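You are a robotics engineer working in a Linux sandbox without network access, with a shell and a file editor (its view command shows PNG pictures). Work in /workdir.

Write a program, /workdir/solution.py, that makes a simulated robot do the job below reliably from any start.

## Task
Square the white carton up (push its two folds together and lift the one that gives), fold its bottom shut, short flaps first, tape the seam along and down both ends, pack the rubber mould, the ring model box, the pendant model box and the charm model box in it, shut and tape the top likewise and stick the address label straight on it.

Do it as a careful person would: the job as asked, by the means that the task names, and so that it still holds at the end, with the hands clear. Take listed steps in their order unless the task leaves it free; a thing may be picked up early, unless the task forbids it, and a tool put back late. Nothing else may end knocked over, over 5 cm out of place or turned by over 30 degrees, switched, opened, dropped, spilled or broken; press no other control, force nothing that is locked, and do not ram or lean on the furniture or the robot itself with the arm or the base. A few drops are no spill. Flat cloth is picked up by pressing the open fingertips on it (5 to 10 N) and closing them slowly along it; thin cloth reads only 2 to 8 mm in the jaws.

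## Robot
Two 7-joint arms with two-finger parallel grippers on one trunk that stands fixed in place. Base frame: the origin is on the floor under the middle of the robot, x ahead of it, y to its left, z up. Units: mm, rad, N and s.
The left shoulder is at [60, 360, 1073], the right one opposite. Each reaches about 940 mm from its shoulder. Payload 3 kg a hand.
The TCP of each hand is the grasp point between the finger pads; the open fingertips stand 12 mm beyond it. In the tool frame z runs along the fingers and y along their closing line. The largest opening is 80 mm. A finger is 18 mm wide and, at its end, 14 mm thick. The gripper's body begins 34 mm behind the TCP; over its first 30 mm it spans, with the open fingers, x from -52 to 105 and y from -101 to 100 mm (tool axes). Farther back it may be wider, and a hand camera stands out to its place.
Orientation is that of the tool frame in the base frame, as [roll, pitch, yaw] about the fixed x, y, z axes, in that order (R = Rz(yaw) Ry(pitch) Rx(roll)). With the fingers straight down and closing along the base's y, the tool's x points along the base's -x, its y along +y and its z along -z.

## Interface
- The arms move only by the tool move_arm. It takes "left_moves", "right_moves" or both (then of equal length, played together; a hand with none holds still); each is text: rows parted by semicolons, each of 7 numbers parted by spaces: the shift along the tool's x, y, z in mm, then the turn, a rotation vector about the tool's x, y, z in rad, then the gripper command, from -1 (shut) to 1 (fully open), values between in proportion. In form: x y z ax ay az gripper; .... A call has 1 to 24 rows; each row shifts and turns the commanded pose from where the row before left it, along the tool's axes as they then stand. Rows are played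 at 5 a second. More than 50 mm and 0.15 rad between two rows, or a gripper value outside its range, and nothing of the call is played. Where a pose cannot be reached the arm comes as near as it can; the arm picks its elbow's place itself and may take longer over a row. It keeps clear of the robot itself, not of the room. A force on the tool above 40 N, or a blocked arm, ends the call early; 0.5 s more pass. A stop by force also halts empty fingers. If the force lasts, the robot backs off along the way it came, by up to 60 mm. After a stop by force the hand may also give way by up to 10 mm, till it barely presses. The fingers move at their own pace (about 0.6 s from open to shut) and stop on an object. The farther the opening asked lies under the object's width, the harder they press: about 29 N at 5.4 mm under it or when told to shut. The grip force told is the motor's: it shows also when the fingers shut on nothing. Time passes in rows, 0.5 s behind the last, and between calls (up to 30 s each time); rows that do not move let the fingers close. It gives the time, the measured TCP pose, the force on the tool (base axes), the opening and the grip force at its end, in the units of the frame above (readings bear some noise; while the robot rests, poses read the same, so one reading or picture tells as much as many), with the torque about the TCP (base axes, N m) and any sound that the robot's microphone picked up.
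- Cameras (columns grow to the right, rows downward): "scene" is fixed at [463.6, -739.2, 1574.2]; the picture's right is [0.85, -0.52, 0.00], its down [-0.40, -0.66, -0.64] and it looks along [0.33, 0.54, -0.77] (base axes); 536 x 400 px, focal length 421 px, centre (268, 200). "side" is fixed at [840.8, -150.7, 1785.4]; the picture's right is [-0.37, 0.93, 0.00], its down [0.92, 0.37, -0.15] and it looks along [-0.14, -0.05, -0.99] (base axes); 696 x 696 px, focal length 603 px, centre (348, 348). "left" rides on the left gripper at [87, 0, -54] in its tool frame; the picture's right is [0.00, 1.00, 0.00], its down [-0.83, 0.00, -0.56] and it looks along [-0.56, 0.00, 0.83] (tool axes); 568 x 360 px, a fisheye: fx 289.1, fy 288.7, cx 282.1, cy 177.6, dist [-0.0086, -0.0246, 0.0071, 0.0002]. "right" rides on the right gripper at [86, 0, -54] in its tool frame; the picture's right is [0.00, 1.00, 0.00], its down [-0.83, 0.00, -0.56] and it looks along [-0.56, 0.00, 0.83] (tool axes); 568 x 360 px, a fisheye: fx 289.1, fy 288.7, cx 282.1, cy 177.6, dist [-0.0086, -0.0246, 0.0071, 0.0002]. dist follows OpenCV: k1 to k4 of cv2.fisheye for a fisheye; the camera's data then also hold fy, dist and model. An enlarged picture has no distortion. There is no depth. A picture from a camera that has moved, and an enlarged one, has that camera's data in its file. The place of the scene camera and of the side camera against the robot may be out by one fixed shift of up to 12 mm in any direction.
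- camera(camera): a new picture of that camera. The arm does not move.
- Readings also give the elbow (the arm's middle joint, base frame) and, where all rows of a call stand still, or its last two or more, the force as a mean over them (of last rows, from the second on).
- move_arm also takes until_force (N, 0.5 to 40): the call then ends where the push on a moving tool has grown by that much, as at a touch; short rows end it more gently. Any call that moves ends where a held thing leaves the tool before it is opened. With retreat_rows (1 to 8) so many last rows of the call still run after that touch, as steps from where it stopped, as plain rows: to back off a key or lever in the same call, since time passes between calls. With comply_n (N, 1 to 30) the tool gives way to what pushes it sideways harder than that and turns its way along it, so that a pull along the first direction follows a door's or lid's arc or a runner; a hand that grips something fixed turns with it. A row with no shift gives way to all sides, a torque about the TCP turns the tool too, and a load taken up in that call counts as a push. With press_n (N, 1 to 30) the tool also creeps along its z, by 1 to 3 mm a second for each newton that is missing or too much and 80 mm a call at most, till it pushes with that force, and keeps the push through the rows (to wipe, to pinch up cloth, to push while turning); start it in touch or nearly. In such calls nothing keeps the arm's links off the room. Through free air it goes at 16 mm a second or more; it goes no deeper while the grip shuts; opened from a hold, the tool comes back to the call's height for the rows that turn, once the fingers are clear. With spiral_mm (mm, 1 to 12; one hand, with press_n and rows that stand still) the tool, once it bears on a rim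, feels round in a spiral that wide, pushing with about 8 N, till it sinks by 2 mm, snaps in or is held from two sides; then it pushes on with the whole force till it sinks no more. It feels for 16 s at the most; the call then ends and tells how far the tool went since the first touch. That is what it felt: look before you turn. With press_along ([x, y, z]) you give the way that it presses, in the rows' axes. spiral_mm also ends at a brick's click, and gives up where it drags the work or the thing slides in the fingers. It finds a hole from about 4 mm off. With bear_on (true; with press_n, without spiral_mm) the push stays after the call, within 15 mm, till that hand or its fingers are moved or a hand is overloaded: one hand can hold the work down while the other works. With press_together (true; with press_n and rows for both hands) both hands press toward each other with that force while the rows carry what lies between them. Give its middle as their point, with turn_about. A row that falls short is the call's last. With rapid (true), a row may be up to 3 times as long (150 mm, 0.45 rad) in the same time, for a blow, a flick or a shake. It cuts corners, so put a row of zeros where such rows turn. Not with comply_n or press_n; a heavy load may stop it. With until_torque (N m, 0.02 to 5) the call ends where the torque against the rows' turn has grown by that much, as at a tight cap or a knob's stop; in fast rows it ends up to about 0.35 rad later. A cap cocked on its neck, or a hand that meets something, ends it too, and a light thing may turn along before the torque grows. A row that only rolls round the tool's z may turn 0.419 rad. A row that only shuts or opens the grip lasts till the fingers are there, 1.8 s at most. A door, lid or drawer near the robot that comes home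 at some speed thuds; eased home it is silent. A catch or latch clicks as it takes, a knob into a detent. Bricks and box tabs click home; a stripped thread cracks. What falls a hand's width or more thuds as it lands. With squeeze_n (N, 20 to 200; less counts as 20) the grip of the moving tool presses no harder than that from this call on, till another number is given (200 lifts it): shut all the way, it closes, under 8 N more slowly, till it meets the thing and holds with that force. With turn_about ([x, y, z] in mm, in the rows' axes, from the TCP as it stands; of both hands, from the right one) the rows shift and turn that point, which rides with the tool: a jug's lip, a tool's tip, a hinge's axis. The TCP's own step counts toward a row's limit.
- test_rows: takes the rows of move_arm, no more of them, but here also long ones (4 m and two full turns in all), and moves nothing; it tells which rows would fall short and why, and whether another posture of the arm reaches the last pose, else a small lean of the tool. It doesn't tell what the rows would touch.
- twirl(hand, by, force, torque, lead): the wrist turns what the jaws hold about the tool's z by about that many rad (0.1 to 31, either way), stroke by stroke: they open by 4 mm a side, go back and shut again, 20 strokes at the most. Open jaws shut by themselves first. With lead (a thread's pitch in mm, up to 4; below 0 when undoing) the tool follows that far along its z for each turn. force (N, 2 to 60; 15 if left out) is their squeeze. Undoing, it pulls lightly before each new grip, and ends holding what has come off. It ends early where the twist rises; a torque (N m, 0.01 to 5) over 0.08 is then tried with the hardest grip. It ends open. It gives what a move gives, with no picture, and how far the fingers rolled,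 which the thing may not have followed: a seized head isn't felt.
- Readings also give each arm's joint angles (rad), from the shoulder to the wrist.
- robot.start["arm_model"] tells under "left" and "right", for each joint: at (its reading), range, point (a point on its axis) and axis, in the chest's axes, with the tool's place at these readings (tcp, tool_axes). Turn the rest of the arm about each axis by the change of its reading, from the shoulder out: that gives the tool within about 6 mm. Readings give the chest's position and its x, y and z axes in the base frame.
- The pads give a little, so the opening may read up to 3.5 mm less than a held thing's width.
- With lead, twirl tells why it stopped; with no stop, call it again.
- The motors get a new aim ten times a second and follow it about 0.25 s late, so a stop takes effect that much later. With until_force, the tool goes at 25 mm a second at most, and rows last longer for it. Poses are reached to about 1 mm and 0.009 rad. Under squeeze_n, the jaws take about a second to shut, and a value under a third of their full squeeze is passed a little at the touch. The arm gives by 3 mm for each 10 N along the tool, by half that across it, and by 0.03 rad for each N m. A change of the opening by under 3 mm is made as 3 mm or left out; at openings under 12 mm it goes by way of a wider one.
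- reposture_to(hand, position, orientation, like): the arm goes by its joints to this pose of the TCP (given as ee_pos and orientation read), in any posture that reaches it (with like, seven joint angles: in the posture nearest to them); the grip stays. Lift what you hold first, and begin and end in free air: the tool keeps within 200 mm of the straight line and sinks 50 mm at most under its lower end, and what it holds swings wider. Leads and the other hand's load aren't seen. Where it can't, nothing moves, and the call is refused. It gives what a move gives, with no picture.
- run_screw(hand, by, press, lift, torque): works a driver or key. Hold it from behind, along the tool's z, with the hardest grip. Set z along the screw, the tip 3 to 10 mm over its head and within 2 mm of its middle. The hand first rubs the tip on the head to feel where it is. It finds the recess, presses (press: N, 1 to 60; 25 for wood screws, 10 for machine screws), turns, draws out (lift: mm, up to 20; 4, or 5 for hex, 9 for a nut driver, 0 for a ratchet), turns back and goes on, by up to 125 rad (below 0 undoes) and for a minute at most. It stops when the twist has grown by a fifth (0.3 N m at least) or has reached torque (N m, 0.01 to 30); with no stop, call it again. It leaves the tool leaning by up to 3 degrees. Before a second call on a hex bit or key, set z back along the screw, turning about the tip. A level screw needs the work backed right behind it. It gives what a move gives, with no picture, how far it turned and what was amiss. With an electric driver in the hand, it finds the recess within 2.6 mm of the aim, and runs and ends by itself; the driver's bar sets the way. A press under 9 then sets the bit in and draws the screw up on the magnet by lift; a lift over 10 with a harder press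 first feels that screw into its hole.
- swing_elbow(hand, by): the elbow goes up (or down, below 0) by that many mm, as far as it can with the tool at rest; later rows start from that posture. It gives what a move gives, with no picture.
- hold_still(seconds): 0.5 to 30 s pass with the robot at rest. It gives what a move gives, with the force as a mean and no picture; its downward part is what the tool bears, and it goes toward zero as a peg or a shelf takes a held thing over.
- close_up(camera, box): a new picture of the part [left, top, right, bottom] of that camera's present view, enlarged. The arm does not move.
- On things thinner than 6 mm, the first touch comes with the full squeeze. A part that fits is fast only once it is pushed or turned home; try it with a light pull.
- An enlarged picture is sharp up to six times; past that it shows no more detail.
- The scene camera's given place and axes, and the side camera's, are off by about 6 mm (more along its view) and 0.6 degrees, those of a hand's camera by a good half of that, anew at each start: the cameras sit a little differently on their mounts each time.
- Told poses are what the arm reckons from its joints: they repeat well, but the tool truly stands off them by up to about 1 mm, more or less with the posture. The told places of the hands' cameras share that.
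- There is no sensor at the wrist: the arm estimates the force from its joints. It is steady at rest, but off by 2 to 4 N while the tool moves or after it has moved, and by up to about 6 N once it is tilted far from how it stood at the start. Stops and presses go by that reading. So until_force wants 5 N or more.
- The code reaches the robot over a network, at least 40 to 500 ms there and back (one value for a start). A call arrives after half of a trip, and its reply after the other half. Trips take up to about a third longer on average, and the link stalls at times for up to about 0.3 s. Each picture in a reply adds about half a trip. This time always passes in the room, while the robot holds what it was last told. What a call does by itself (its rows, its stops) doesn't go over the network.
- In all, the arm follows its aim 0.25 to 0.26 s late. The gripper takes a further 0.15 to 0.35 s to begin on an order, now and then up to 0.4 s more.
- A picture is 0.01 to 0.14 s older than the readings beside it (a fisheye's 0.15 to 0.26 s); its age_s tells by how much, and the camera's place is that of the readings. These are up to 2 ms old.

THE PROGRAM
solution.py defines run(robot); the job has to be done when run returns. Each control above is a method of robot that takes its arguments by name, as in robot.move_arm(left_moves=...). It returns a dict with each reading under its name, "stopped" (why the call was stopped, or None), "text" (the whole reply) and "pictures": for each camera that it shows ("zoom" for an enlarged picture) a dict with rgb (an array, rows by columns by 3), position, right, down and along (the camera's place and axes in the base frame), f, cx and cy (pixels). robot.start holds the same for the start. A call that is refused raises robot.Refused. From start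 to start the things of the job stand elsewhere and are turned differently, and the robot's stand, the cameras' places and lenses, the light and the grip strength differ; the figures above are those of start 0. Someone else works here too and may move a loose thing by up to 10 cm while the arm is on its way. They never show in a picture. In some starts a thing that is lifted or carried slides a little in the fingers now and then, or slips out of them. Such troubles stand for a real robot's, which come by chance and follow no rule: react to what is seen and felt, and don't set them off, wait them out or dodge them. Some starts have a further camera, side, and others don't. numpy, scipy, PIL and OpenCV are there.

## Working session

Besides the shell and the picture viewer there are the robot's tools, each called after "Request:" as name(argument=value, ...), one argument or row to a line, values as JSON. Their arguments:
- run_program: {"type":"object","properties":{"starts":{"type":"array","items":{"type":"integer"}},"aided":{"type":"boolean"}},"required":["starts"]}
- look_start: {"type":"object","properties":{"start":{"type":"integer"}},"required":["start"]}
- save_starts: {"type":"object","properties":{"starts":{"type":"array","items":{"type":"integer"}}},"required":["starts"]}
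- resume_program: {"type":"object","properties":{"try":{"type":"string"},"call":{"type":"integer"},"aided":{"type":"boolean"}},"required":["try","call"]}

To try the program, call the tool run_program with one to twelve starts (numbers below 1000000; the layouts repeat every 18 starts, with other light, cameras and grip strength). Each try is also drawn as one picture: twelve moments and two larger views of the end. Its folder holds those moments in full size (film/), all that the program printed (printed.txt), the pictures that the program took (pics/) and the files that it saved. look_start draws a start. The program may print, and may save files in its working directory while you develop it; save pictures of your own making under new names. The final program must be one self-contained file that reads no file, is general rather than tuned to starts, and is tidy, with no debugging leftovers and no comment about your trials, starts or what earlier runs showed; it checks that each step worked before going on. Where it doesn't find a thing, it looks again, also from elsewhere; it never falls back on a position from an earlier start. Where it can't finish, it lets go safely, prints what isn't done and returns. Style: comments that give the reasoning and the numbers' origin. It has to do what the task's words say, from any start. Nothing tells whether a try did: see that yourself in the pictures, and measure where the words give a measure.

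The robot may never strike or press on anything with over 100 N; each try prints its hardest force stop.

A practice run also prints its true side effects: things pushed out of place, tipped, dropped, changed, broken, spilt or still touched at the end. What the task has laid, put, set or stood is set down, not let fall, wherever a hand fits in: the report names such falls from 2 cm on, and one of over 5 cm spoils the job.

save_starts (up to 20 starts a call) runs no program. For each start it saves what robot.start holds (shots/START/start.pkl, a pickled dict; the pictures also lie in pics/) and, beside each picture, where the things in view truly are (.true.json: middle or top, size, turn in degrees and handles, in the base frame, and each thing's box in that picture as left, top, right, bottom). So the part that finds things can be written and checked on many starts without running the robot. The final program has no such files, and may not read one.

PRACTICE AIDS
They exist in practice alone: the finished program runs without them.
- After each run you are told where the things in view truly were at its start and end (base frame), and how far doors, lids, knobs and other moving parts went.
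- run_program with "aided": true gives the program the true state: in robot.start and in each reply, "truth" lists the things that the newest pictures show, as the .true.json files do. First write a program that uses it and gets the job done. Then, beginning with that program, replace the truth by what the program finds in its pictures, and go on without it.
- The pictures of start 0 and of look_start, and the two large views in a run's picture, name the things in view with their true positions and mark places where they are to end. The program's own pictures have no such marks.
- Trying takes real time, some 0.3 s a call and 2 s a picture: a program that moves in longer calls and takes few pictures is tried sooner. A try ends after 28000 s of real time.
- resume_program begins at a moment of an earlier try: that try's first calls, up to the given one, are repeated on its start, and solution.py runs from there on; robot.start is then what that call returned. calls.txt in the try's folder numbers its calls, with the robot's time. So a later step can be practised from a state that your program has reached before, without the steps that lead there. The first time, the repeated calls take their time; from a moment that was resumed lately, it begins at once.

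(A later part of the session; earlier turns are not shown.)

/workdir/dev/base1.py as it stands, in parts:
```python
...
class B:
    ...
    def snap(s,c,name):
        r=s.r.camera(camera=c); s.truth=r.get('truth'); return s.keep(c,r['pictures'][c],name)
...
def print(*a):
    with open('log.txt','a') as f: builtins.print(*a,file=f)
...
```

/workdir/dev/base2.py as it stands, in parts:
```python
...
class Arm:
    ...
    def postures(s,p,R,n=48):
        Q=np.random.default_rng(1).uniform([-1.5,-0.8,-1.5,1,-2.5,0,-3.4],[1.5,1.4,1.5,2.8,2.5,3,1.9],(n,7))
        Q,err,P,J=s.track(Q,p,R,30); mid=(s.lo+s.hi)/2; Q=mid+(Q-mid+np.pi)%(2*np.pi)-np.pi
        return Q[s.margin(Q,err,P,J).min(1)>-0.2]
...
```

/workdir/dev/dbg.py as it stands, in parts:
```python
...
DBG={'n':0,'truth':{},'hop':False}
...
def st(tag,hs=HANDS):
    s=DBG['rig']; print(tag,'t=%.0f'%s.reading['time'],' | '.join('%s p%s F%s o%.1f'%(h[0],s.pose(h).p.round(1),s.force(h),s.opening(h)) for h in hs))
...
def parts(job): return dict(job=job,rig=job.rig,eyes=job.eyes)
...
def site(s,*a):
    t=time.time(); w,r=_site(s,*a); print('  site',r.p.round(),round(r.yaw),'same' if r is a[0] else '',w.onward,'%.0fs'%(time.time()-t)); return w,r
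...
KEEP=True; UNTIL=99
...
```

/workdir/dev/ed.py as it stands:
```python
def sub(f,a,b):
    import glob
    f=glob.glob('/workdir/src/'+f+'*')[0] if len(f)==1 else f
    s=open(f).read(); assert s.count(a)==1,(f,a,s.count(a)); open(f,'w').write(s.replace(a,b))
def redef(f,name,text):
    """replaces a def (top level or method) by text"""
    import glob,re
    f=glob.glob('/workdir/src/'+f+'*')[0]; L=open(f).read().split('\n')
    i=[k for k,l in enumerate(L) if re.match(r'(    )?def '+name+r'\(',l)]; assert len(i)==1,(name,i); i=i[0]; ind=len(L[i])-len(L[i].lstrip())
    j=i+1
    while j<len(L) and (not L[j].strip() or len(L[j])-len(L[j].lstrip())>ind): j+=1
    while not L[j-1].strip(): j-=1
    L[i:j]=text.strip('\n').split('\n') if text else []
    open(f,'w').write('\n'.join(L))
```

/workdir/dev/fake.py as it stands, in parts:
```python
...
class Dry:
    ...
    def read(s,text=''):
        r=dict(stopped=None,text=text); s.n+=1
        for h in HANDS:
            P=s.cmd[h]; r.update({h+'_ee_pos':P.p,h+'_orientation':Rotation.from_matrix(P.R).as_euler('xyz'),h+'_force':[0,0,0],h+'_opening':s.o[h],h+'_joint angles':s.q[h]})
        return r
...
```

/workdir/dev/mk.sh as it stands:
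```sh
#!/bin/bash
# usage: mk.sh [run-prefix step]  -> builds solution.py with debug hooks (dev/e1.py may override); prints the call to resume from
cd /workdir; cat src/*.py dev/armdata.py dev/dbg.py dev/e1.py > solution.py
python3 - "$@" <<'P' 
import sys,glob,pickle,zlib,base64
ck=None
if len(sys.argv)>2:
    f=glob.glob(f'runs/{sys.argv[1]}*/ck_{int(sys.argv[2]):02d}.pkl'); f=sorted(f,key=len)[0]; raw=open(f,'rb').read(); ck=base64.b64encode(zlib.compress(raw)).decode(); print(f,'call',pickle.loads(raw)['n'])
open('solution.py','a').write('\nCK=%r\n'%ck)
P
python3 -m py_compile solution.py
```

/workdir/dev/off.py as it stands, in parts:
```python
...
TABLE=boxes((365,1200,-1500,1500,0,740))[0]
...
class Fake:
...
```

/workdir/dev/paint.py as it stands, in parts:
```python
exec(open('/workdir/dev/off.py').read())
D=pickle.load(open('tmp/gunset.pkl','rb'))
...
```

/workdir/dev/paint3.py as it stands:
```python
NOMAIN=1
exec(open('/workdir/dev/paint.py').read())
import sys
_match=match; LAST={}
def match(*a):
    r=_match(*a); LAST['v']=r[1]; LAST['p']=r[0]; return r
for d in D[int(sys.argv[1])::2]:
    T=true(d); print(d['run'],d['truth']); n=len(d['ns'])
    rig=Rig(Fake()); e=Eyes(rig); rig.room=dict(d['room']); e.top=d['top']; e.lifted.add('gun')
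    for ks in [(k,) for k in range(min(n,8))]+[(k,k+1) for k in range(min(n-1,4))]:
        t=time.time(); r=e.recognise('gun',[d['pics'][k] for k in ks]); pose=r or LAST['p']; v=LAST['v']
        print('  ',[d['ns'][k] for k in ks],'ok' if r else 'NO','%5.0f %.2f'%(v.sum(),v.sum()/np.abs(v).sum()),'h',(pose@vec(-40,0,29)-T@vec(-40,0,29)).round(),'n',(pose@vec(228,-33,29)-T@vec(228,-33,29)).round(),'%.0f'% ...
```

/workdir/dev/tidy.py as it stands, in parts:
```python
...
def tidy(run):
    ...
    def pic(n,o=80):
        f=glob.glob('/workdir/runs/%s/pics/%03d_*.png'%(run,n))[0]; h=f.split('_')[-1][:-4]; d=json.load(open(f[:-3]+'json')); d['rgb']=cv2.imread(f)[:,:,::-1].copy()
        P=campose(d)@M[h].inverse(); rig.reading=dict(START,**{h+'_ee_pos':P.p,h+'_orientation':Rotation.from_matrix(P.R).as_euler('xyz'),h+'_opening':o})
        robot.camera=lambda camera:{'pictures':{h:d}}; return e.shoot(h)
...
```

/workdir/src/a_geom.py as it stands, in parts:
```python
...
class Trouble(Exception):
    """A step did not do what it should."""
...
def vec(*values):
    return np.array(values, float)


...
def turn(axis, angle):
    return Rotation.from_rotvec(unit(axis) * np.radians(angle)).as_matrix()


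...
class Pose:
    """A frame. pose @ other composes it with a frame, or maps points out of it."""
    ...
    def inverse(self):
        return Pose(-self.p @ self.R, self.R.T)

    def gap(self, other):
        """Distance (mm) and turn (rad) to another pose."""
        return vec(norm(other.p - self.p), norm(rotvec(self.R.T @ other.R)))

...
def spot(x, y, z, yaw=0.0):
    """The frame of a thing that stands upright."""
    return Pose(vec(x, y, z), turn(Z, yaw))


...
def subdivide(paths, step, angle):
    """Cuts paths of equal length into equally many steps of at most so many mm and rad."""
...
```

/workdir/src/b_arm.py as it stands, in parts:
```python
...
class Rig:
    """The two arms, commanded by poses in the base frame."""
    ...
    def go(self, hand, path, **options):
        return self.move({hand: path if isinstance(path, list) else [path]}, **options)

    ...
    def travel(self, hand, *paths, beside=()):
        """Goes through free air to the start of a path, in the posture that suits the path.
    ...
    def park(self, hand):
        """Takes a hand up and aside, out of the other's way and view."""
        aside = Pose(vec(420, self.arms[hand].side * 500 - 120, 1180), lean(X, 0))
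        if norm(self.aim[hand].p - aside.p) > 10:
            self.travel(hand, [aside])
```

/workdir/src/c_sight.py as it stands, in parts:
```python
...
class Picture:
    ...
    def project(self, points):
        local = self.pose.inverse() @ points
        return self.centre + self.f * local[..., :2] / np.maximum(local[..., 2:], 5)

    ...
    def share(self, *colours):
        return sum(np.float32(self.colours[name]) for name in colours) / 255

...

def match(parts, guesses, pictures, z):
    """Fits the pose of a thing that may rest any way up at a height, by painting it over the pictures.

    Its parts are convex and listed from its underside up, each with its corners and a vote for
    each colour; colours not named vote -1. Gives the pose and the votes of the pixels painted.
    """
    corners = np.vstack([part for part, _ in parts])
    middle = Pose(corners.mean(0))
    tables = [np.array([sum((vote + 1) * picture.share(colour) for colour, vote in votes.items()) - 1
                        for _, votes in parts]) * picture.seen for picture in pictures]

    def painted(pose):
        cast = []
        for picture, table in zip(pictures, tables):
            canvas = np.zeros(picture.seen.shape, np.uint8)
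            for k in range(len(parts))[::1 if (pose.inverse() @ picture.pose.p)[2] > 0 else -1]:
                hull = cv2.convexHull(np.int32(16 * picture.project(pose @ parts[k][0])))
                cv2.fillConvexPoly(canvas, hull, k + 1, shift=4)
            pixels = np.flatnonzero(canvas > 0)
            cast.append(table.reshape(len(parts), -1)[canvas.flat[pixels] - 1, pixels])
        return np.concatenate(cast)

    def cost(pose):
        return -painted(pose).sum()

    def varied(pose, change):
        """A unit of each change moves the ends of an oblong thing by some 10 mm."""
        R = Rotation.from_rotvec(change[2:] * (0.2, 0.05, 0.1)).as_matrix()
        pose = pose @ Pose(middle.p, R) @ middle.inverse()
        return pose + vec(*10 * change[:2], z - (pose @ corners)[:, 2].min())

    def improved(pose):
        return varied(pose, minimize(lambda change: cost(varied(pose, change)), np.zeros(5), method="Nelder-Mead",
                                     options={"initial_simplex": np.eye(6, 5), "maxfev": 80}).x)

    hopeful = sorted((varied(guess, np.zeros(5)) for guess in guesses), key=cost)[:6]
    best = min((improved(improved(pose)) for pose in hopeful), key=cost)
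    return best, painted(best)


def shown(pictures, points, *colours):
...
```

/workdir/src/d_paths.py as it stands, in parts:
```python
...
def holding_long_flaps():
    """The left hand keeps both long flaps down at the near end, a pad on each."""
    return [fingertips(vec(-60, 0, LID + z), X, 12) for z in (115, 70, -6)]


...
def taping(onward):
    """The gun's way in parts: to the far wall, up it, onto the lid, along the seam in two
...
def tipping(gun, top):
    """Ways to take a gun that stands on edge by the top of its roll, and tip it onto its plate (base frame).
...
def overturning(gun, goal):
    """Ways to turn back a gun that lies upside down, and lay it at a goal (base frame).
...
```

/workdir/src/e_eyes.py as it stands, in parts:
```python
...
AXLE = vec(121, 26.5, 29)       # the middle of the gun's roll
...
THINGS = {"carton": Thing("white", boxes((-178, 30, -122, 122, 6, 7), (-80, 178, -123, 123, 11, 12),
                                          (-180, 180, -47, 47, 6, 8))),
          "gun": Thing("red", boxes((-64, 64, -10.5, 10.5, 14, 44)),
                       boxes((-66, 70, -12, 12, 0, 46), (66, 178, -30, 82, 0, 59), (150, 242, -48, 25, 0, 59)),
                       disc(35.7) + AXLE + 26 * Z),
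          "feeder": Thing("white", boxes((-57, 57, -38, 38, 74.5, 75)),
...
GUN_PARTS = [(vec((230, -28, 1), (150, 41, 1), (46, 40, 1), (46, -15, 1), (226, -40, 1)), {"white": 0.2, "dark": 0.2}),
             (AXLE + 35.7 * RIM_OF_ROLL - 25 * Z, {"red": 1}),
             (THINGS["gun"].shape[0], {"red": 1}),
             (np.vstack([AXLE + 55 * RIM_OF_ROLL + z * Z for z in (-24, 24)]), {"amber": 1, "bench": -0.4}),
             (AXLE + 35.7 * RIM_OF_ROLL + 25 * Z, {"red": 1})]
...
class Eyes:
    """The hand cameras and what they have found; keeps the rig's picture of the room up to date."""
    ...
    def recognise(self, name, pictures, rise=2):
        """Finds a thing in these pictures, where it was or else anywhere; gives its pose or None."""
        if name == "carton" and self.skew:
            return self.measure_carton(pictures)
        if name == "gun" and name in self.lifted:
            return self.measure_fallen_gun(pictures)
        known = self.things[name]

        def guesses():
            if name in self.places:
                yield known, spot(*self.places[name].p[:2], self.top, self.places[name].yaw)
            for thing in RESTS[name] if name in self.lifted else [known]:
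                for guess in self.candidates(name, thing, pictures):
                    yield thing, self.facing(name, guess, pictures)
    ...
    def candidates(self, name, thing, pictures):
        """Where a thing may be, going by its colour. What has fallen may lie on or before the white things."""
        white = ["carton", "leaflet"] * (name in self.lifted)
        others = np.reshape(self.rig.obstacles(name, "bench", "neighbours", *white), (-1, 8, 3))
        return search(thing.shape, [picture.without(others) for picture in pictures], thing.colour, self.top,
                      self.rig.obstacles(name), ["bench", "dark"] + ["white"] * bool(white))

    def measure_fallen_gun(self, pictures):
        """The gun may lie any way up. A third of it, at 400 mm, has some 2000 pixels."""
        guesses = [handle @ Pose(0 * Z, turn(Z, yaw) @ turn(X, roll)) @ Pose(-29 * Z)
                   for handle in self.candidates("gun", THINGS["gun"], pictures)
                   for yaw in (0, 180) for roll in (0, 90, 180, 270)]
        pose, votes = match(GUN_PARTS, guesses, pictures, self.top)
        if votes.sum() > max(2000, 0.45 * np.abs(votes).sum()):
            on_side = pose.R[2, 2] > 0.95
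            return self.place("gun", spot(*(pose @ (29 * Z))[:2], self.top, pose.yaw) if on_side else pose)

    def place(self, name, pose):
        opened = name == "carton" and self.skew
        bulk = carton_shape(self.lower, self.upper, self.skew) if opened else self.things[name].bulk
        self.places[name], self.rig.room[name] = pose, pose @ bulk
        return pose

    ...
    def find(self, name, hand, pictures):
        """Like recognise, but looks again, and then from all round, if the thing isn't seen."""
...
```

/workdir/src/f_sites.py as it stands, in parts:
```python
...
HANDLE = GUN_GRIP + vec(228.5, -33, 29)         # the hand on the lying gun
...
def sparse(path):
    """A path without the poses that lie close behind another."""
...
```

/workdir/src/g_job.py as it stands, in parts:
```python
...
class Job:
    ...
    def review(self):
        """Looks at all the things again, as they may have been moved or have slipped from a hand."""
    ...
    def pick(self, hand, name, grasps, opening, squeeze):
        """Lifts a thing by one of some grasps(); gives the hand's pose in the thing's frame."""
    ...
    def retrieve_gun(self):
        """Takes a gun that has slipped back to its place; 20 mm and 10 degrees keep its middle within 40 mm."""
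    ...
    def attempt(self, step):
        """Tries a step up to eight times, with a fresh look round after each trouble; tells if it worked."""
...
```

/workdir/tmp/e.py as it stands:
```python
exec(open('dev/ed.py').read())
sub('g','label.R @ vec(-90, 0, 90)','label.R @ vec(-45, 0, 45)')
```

```bash
cd /workdir && cat > dev/paint4.py <<'E'
import sys
exec(open('/workdir/dev/tidy.py').read())
_match=match; LAST={}
def match(*a):
    r=_match(*a); LAST['v']=r[1]; LAST['p']=r[0]; return r
run=sys.argv[1]; e=tidy(run); home=e.places['gun']; e.lifted.add('gun')
N=sorted({int(f.split('/')[-1].split('_')[0]) for f in glob.glob('/workdir/runs/%s/pics/*.png'%run)})[1:]
for n in N:
    r=e.recognise('gun',[e.pic(n)]); v=LAST['v']; p=LAST['p']
    if v.sum()>1500: print(n,'ok' if r else 'NO','%d %.2f'%(v.sum(),v.sum()/np.abs(v).sum()),'HOME' if p.gap(home)[0]<15 and p.gap(home)[1]<.3 else 'far %s'%(p@AXLE).round(),end=' | ')
print(len(N))
E
(OMP_NUM_THREADS=1 python3 dev/paint4.py 114_start140 > tmp/a.txt 2>&1 & OMP_NUM_THREADS=1 python3 dev/paint4.py 113_start133 > tmp/b.txt 2>&1; wait); cat tmp/a.txt tmp/b.txt | tr -s ' '
```

```text
15 ok 6988 0.85 HOME | 28 ok 10677 0.86 HOME | 33 ok 3353 0.78 HOME | 39 ok 5433 0.84 HOME | 63 ok 2312 0.89 far [343. 218. 794.] | 122 ok 6071 0.87 far [ 624. -495. 794.] | 134 ok 5801 0.94 far [ 634. -577. 769.] | 145 ok 2178 0.70 far [ 253. -191. 839.] | 190 NO 1784 0.82 HOME | 221 ok 5035 0.86 HOME | 225 ok 5691 0.91 HOME | 260 ok 10870 0.98 HOME | 266 ok 8588 0.86 HOME | 274 ok 7954 0.77 far [ 633. -577. 772.] | 349 ok 20407 0.87 HOME | 410 ok 19898 0.87 HOME | 414 ok 3045 0.83 HOME | 421 ok 7966 0.85 HOME | 426 ok 5679 0.91 HOME | 438 NO 1541 0.35 far [297. 195. 925.] | 451 ok 3434 0.54 far [ 706. -542. 795.] | 468 ok 8126 0.77 HOME | 508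 ok 5674 0.90 HOME | 532 ok 10135 0.90 far [ 610. -514. 822.] | 540 ok 8362 0.87 HOME | 549 ok 3715 0.67 far [363. 294. 800.] | 557 ok 3660 0.70 far [334. 291. 798.] | 561 ok 5962 0.90 far [388. 325. 799.] | 595 ok 2123 0.87 far [ 188. -134. 832.] | 609 ok 8211 0.87 HOME | 616 NO 3411 0.21 far [416. 202. 768.] | 629 NO 3718 0.39 far [ 680. -233. 833.] | 652 ok 8134 0.87 HOME | 710 ok 8218 0.87 HOME | 728 ok 10891 0.95 far [ 566. -211. 927.] | 751 ok 8254 0.88 HOME | 754 ok 8588 0.84 HOME | 759 ok 5919 0.87 HOME | 773 ok 8037 0.93 HOME | 781 ok 2218 0.89 far [ 456. -723. 778.] | 852 ok 20323 0.87 HOME | 908 ok 20005 0.87 HOME | 913 ok 3220 0.85 HOME | 921 ok 3168 0.51 far [ 714. -548. 796.] | 925 ok 5679 0.90 HOME | 946 ok 7848 0.78 far [ 640. -569. 773.] | 952 NO 1906 0.46 far [ 513. -103. 797.] | 119
15 ok 2048 0.98 HOME | 29 ok 7138 0.90 HOME | 33 ok 2877 0.86 HOME | 39 ok 4025 0.91 HOME | 62 NO 2558 0.32 far [622. 141. 797.] | 83 ok 6118 0.93 far [850. 221. 830.] | 99 NO 2163 0.28 far [816. 39. 793.] | 119 ok 3410 0.70 far [ 806. -620. 798.] | 175 NO 1632 0.80 HOME | 207 ok 4088 0.89 HOME | 210 ok 5203 0.89 HOME | 253 ok 3691 0.90 HOME | 314 ok 18166 0.87 HOME | 374 ok 18173 0.86 HOME | 379 NO 1530 0.81 HOME | 386 ok 4416 0.88 HOME | 389 ok 5215 0.90 HOME | 418 ok 4564 0.88 HOME | 428 ok 6817 0.88 HOME | 434 ok 2232 0.99 far [ 886. -621. 798.] | 488 ok 5474 0.90 HOME | 491 ok 5197 0.90 HOME | 519 ok 4919 0.87 HOME | 542 ok 3758 0.96 far [ 699. -706. 822.] | 589 ok 14972 0.75 far [ 512. -113. 887.] | 599 ok 3442 0.88 far [ 677. -555. 850.] | 697 ok 6172 0.88 HOME | 700 ok 5166 0.90 HOME | 707 NO 1555 0.47 far [ 907. -571. 810.] | 724 ok 4693 0.89 HOME | 761 ok 2064 0.73 far [ 325. -261. 795.] | 777 NO 1780 0.54 far [ 485. -355. 845.] | 796 ok 17887 0.86 HOME | 855 ok 17648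 0.86 HOME | 866 ok 5918 0.89 HOME | 869 ok 5187 0.89 far [ 851. -640. 769.] | 885 NO 1595 0.39 far [ 842. -649. 792.] | 111
```

```bash
cd /workdir && python3 - <<'P'
exec(open('dev/ed.py').read())
redef('c','match','''def match(parts, guesses, pictures, z):
    """Fits the pose of a thing that may rest any way up at a height, by painting it over the pictures.

    Its parts are convex and listed from its underside up, each with its corners and a vote for
    some colours; all others vote -1. Gives the pose, and for each part its pixels' votes and number.
    """
    corners = np.vstack([part for part, _ in parts])
    middle = Pose(corners.mean(0))
    tables = [np.array([sum((vote + 1) * picture.share(colour) for colour, vote in votes.items()) - 1
                        for _, votes in parts]) * picture.seen for picture in pictures]

    def tally(pose):
        total = 0
        for picture, table in zip(pictures, tables):
            canvas = np.zeros(picture.seen.shape, np.uint8)
            for k in range(len(parts))[::1 if (pose.inverse() @ picture.pose.p)[2] > 0 else -1]:
                hull = cv2.convexHull(np.int32(16 * picture.project(pose @ parts[k][0])))
                cv2.fillConvexPoly(canvas, hull, k + 1, shift=4)
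            pixels = np.flatnonzero(canvas > 0)
            part = canvas.flat[pixels] - 1
            votes = table.reshape(len(parts), -1)[part, pixels]
            total += vec(*[np.bincount(part, weights, len(parts)) for weights in (votes, None)])
        return total

    def cost(pose):
        return -tally(pose)[0].sum()

    def varied(pose, change):
        """A unit of each change moves the ends of an oblong thing by some 10 mm."""
        R = Rotation.from_rotvec(change[2:] * (0.2, 0.05, 0.1)).as_matrix()
        pose = pose @ Pose(middle.p, R) @ middle.inverse()
        return pose + vec(*10 * change[:2], z - (pose @ corners)[:, 2].min())

    def improved(pose):
        return varied(pose, minimize(lambda change: cost(varied(pose, change)), np.zeros(5), method="Nelder-Mead",
                                     options={"initial_simplex": np.eye(6, 5), "maxfev": 80}).x)

    hopeful = sorted((varied(guess, np.zeros(5)) for guess in guesses), key=cost)[:6]
    best = min((improved(improved(pose)) for pose in hopeful), key=cost)
    return best, *tally(best)
''')
redef('e','measure_fallen_gun','''    def measure_fallen_gun(self, pictures):
        """The gun may lie any way up. Both handle and roll have to show; at 400 mm each has 2000 pixels or more."""
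        guesses = [handle @ Pose(0 * Z, turn(Z, yaw) @ turn(X, roll)) @ Pose(-29 * Z)
                   for handle in self.candidates("gun", THINGS["gun"], pictures)
                   for yaw in (0, 180) for roll in (0, 90, 180, 270)]
        pose, votes, pixels = match(GUN_PARTS, guesses, pictures, self.top)
        if votes[2:4].min() > 400 and votes[1:].sum() > 0.35 * pixels[1:].sum():
            on_side = pose.R[2, 2] > 0.95
            return self.place("gun", spot(*(pose @ (29 * Z))[:2], self.top, pose.yaw) if on_side else pose)
''')
s=open('dev/paint4.py').read()
s=s.replace("LAST['v']=r[1];","LAST['v']=r[1]; LAST['n']=r[2];").replace("if v.sum()>1500: print(n,'ok' if r else 'NO','%d %.2f'%(v.sum(),v.sum()/np.abs(v).sum())","if v.sum()>1500 and (bool(r)!=(p.gap(home)[0]<15 and p.gap(home)[1]<.3)): print(n,'ok' if r else 'NO','%d %d %.2f'%(v[2],v[3],v[1:].sum()/LAST['n'][1:].sum())")
open('dev/paint4.py','w').write(s)
s=open('dev/paint3.py').read()
s=s.replace("LAST['v']=r[1];","LAST['v']=r[1]; LAST['n']=r[2];").replace("'%5.0f %.2f'%(v.sum(),v.sum()/np.abs(v).sum())","'%d %d %.2f'%(v[2],v[3],v[1:].sum()/LAST['n'][1:].sum())").replace("        print('  ',","        if not r or pose.gap(T)[1]>.2 or v[1:].sum()/LAST['n'][1:].sum()<.5: print('  ',")
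open('dev/paint3.py','w').write(s)
P
export OMP_NUM_THREADS=1; ( (python3 dev/paint4.py 114_start140; python3 dev/paint3.py 0) > tmp/a.txt 2>&1 & (python3 dev/paint4.py 113_start133;  python3 dev/paint3.py 1) > tmp/b.txt 2>&1; wait); cat tmp/a.txt tmp/b.txt | tr -s ' ' | sed 's/\.\([] ]\)/\1/g'
```

```text
274 ok 3109 3628 0.83 far [ 633 -577 772] | 451 ok 1513 2405 0.51 far [ 706 -542 795] | 921 ok 2194 1239 0.47 far [ 714 -548 796] | 119
118_start12 ((865, -320, 761), -73, 176)
 [96] NO 185 1550 0.46 h [ 68 -207 6] n [-244 137 159] 131
118_start1 ((734, -350, 768), -51, 90)
 [80] ok 1949 580 0.46 h [ 3 -1 -4] n [12 6 9] 10
118_start16 ((642, -214, 783), -77, 2)
 [84] NO 2143 -157 0.49 h [ 2 -2 -1] n [ 2 -1 -14] 3
118_start15 ((935, -163, 765), -99, 173)
15 NO 2048 0 0.32 HOME | 707 ok 906 894 0.43 far [ 907 -571 810] | 869 ok 1392 2564 0.90 far [ 851 -640 769] | 111
118_start5 ((898, -198, 769), -87, 180)
 [79] NO 41 0 0.01 h [-72 -42 49] n [125 317 -18] 141
 [84] NO -227 2417 0.54 h [ 67 -183 -2] n [-161 -63 136] 66
 [104] ok 1111 470 0.46 h [-14 -4 -4] n [ 8 2 18] 10
 [113] NO 527 0 0.15 h [ -0 -49 -10] n [-186 439 56] 175
 [79, 84] NO 0 334 0.05 h [-144 -137 153] n [ 25 159 -5] 90
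118_start1 ((738, -348, 768), -48, 90)
 [142] NO 27274 0 0.94 h [ 53 -53 5] n [-327 326 34] 178
118_start16 ((941, -342, 769), 103, 0)
 [217] NO 977 0 0.14 h [-47 194 -10] n [ 7 -342 18] 180
 [222] NO 717 0 0.12 h [-21 -16 20] n [ 21 -16 -1] 11
 [236] NO 863 113 0.16 h [-44 188 -2] n [-104 -316 98] 164
 [269] NO -230 1448 0.43 h [ -2 246 -8] n [-187 -181 43] 122
 [273] NO 734 0 0.15 h [-14 -11 12] n [ 2 -10 -3] 40
 [217, 222] NO 587 1848 0.24 h [-7 -3 -2] n [ 0 -4 28] 12
 [222, 227] ok 2006 1836 0.45 h [-3 -0 0] n [5 1 0] 2
118_start9 ((618, -263, 769), -82, 0)
```

```bash
cd /workdir && python3 - <<'P'
exec(open('dev/ed.py').read())
sub('e','''        if votes[2:4].min() > 400 and votes[1:].sum() > 0.35 * pixels[1:].sum():''','''        handle, roll = votes[2], votes[[1, 3, 4]].sum()
        if min(handle, roll) > 400 and handle + roll > 0.35 * pixels[1:].sum():''')
P
cat > dev/drops.py <<'E'
OOPS=4; UNTIL=4; KEEP=False
_hauling=hauling
def hauling(g,goal): print('  HAUL',g.p.round(),round(g.yaw),round(g.R[2,2],2),goal.round()); return _hauling(g,goal)
_mfg=Eyes.measure_fallen_gun
def mfg(s,p):
    r=_mfg(s,p); print('  FALLEN',len(p),r and '%s %.0f up %.2f'%((r@vec(-7,0,29)).round(),r.yaw,r.R[2,2])); return r
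Eyes.measure_fallen_gun=mfg
_grip=Rig.grip
def grip(s,h,o,**k):
    _grip(s,h,o,**k)
    if sys._getframe(1).f_code.co_name=='right_gun' and s.pose(h).p[2]<900 and o==80: snap('scene','g',s.pose(h).p,330,['gun'])
Rig.grip=grip
_hop2=Rig.hop
def hop2(s,h,q):
    ok=_hop2(s,h,q)
    if ok and DBG.get('count') and h in DBG['job'].held:
        DBG['count']-=1
        if not DBG['count']: drop(s)
    return ok
Rig.hop=hop2
def drop(s):
    st('  INJECT',['right']); s.grip('right',80); s.go('right',s.aim['right'],rest=3); s.grip('right',0); raise Trouble('injected drop')
def after(job):
    rig,eyes=job.rig,job.eyes; home=eyes.places['gun']; print('HOME',home.p.round(),round(home.yaw),eyes.front); site=job.carton; onward=job.work.onward
    full=job.review
    job.review=lambda: (rig.park('left'),eyes.find('carton','right',[]),eyes.find('gun','right',[]))
    for count in (2,3,1):
        state={'n':count}
        def step():
            job.retrieve_gun()
            if state['n']:
                DBG['count']=state['n']; state['n']=0
                job.pick('right','gun',lambda:[HANDLE],60,200)
                rig.travel('right',site@sparse(sum(taping(onward),[])),beside=site@holding_long_flaps())
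                DBG['count']=0; drop(rig)
        DBG['oops']=0; ok=job.attempt(step); g=eyes.places['gun']
        print('RESULT',count,ok,g.gap(home)*(1,57.3)); rig.park('right'); snap('scene','res',g@(90*X),330,['gun'])
    job.review=full; job.site=None; job.review(); DBG['oops']=0; print('RESULT tape',job.attempt(job.steps[4][1]))
E
cp dev/drops.py dev/e1.py; dev/mk.sh; cat > dev/dchk.py <<'E'
NOMAIN=1
exec(open('/workdir/dev/off.py').read())
rig=Rig(Fake()); top=740; near=spot(470,-600,top,5); B=[TABLE]
def P(h,yaw,roll): R=turn(Z,yaw)@turn(X,roll); return Pose(vec(*h)-R@vec(-7,0,29),R)
for g in [P((865,-320,761),-73,176),P((898,-198,769),-87,180),P((935,-163,765),-99,173),P((941,-342,769),103,0),P((734,-350,768),-51,90),P((832,-68,769),-115,0),P((950,-500,769),180,0),P((500,-700,769),0,180)]:
    r=lambda w:(100*rig.arms['right'].postures(subdivide(w,25,.08),B,24)[1]).round().astype(int)
    print(g.p.round(),'tip',r(tipping(g,top)) if abs(g.R[2,2])<.3 else r(overturning(g,near)) if g.R[2,2]<0 else r([[g@HANDLE]]),'haul',r(hauling(g,near@(50*X))))
E
python3 dev/dchk.py
```

```text
[ 869. -326.  790.] tip [-100 -100   -1   -1] haul [   1    1 -100 -100   52   45 -100 -100   66   52 -100 -100   60   52 -100 -100]
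[ 898. -205.  798.] tip [-100 -100 -100 -100] haul [-100 -100 -100 -100 -100 -100 -100 -100   10   11 -100 -100   30   26    0    0]
[ 937. -170.  794.] tip [-100 -100 -100 -100] haul [-100 -100 -100 -100 -100 -100 -100 -100 -100 -100   -2   -2 -100 -100   17   17]
[ 939. -335.  740.] tip [-100] haul [-100 -100 -100 -100 -100 -100 -100 -100 -100 -100 -100 -100   -1    0 -100 -100]
[ 761. -337.  768.] tip [-100 -100 -100 -100 -100 -100] haul [  75   60 -100 -100   67   60    3    3   48   55   29   27   25   35   49   46]
[829. -74. 740.] tip [-100] haul [-100 -100   73   26 -100 -100   75   27   11   18   56   31   24   34   54   22]
[ 943. -500.  740.] tip [-100] haul [-100 -100   76   55 -100 -100   73   54 -100 -100   54   54 -100 -100   51   44]
[ 507. -700.  798.] tip [11 29 44 14] haul [75 49 19 60 59 51 16 74 49 50 37 74 54 37 45 59]
```

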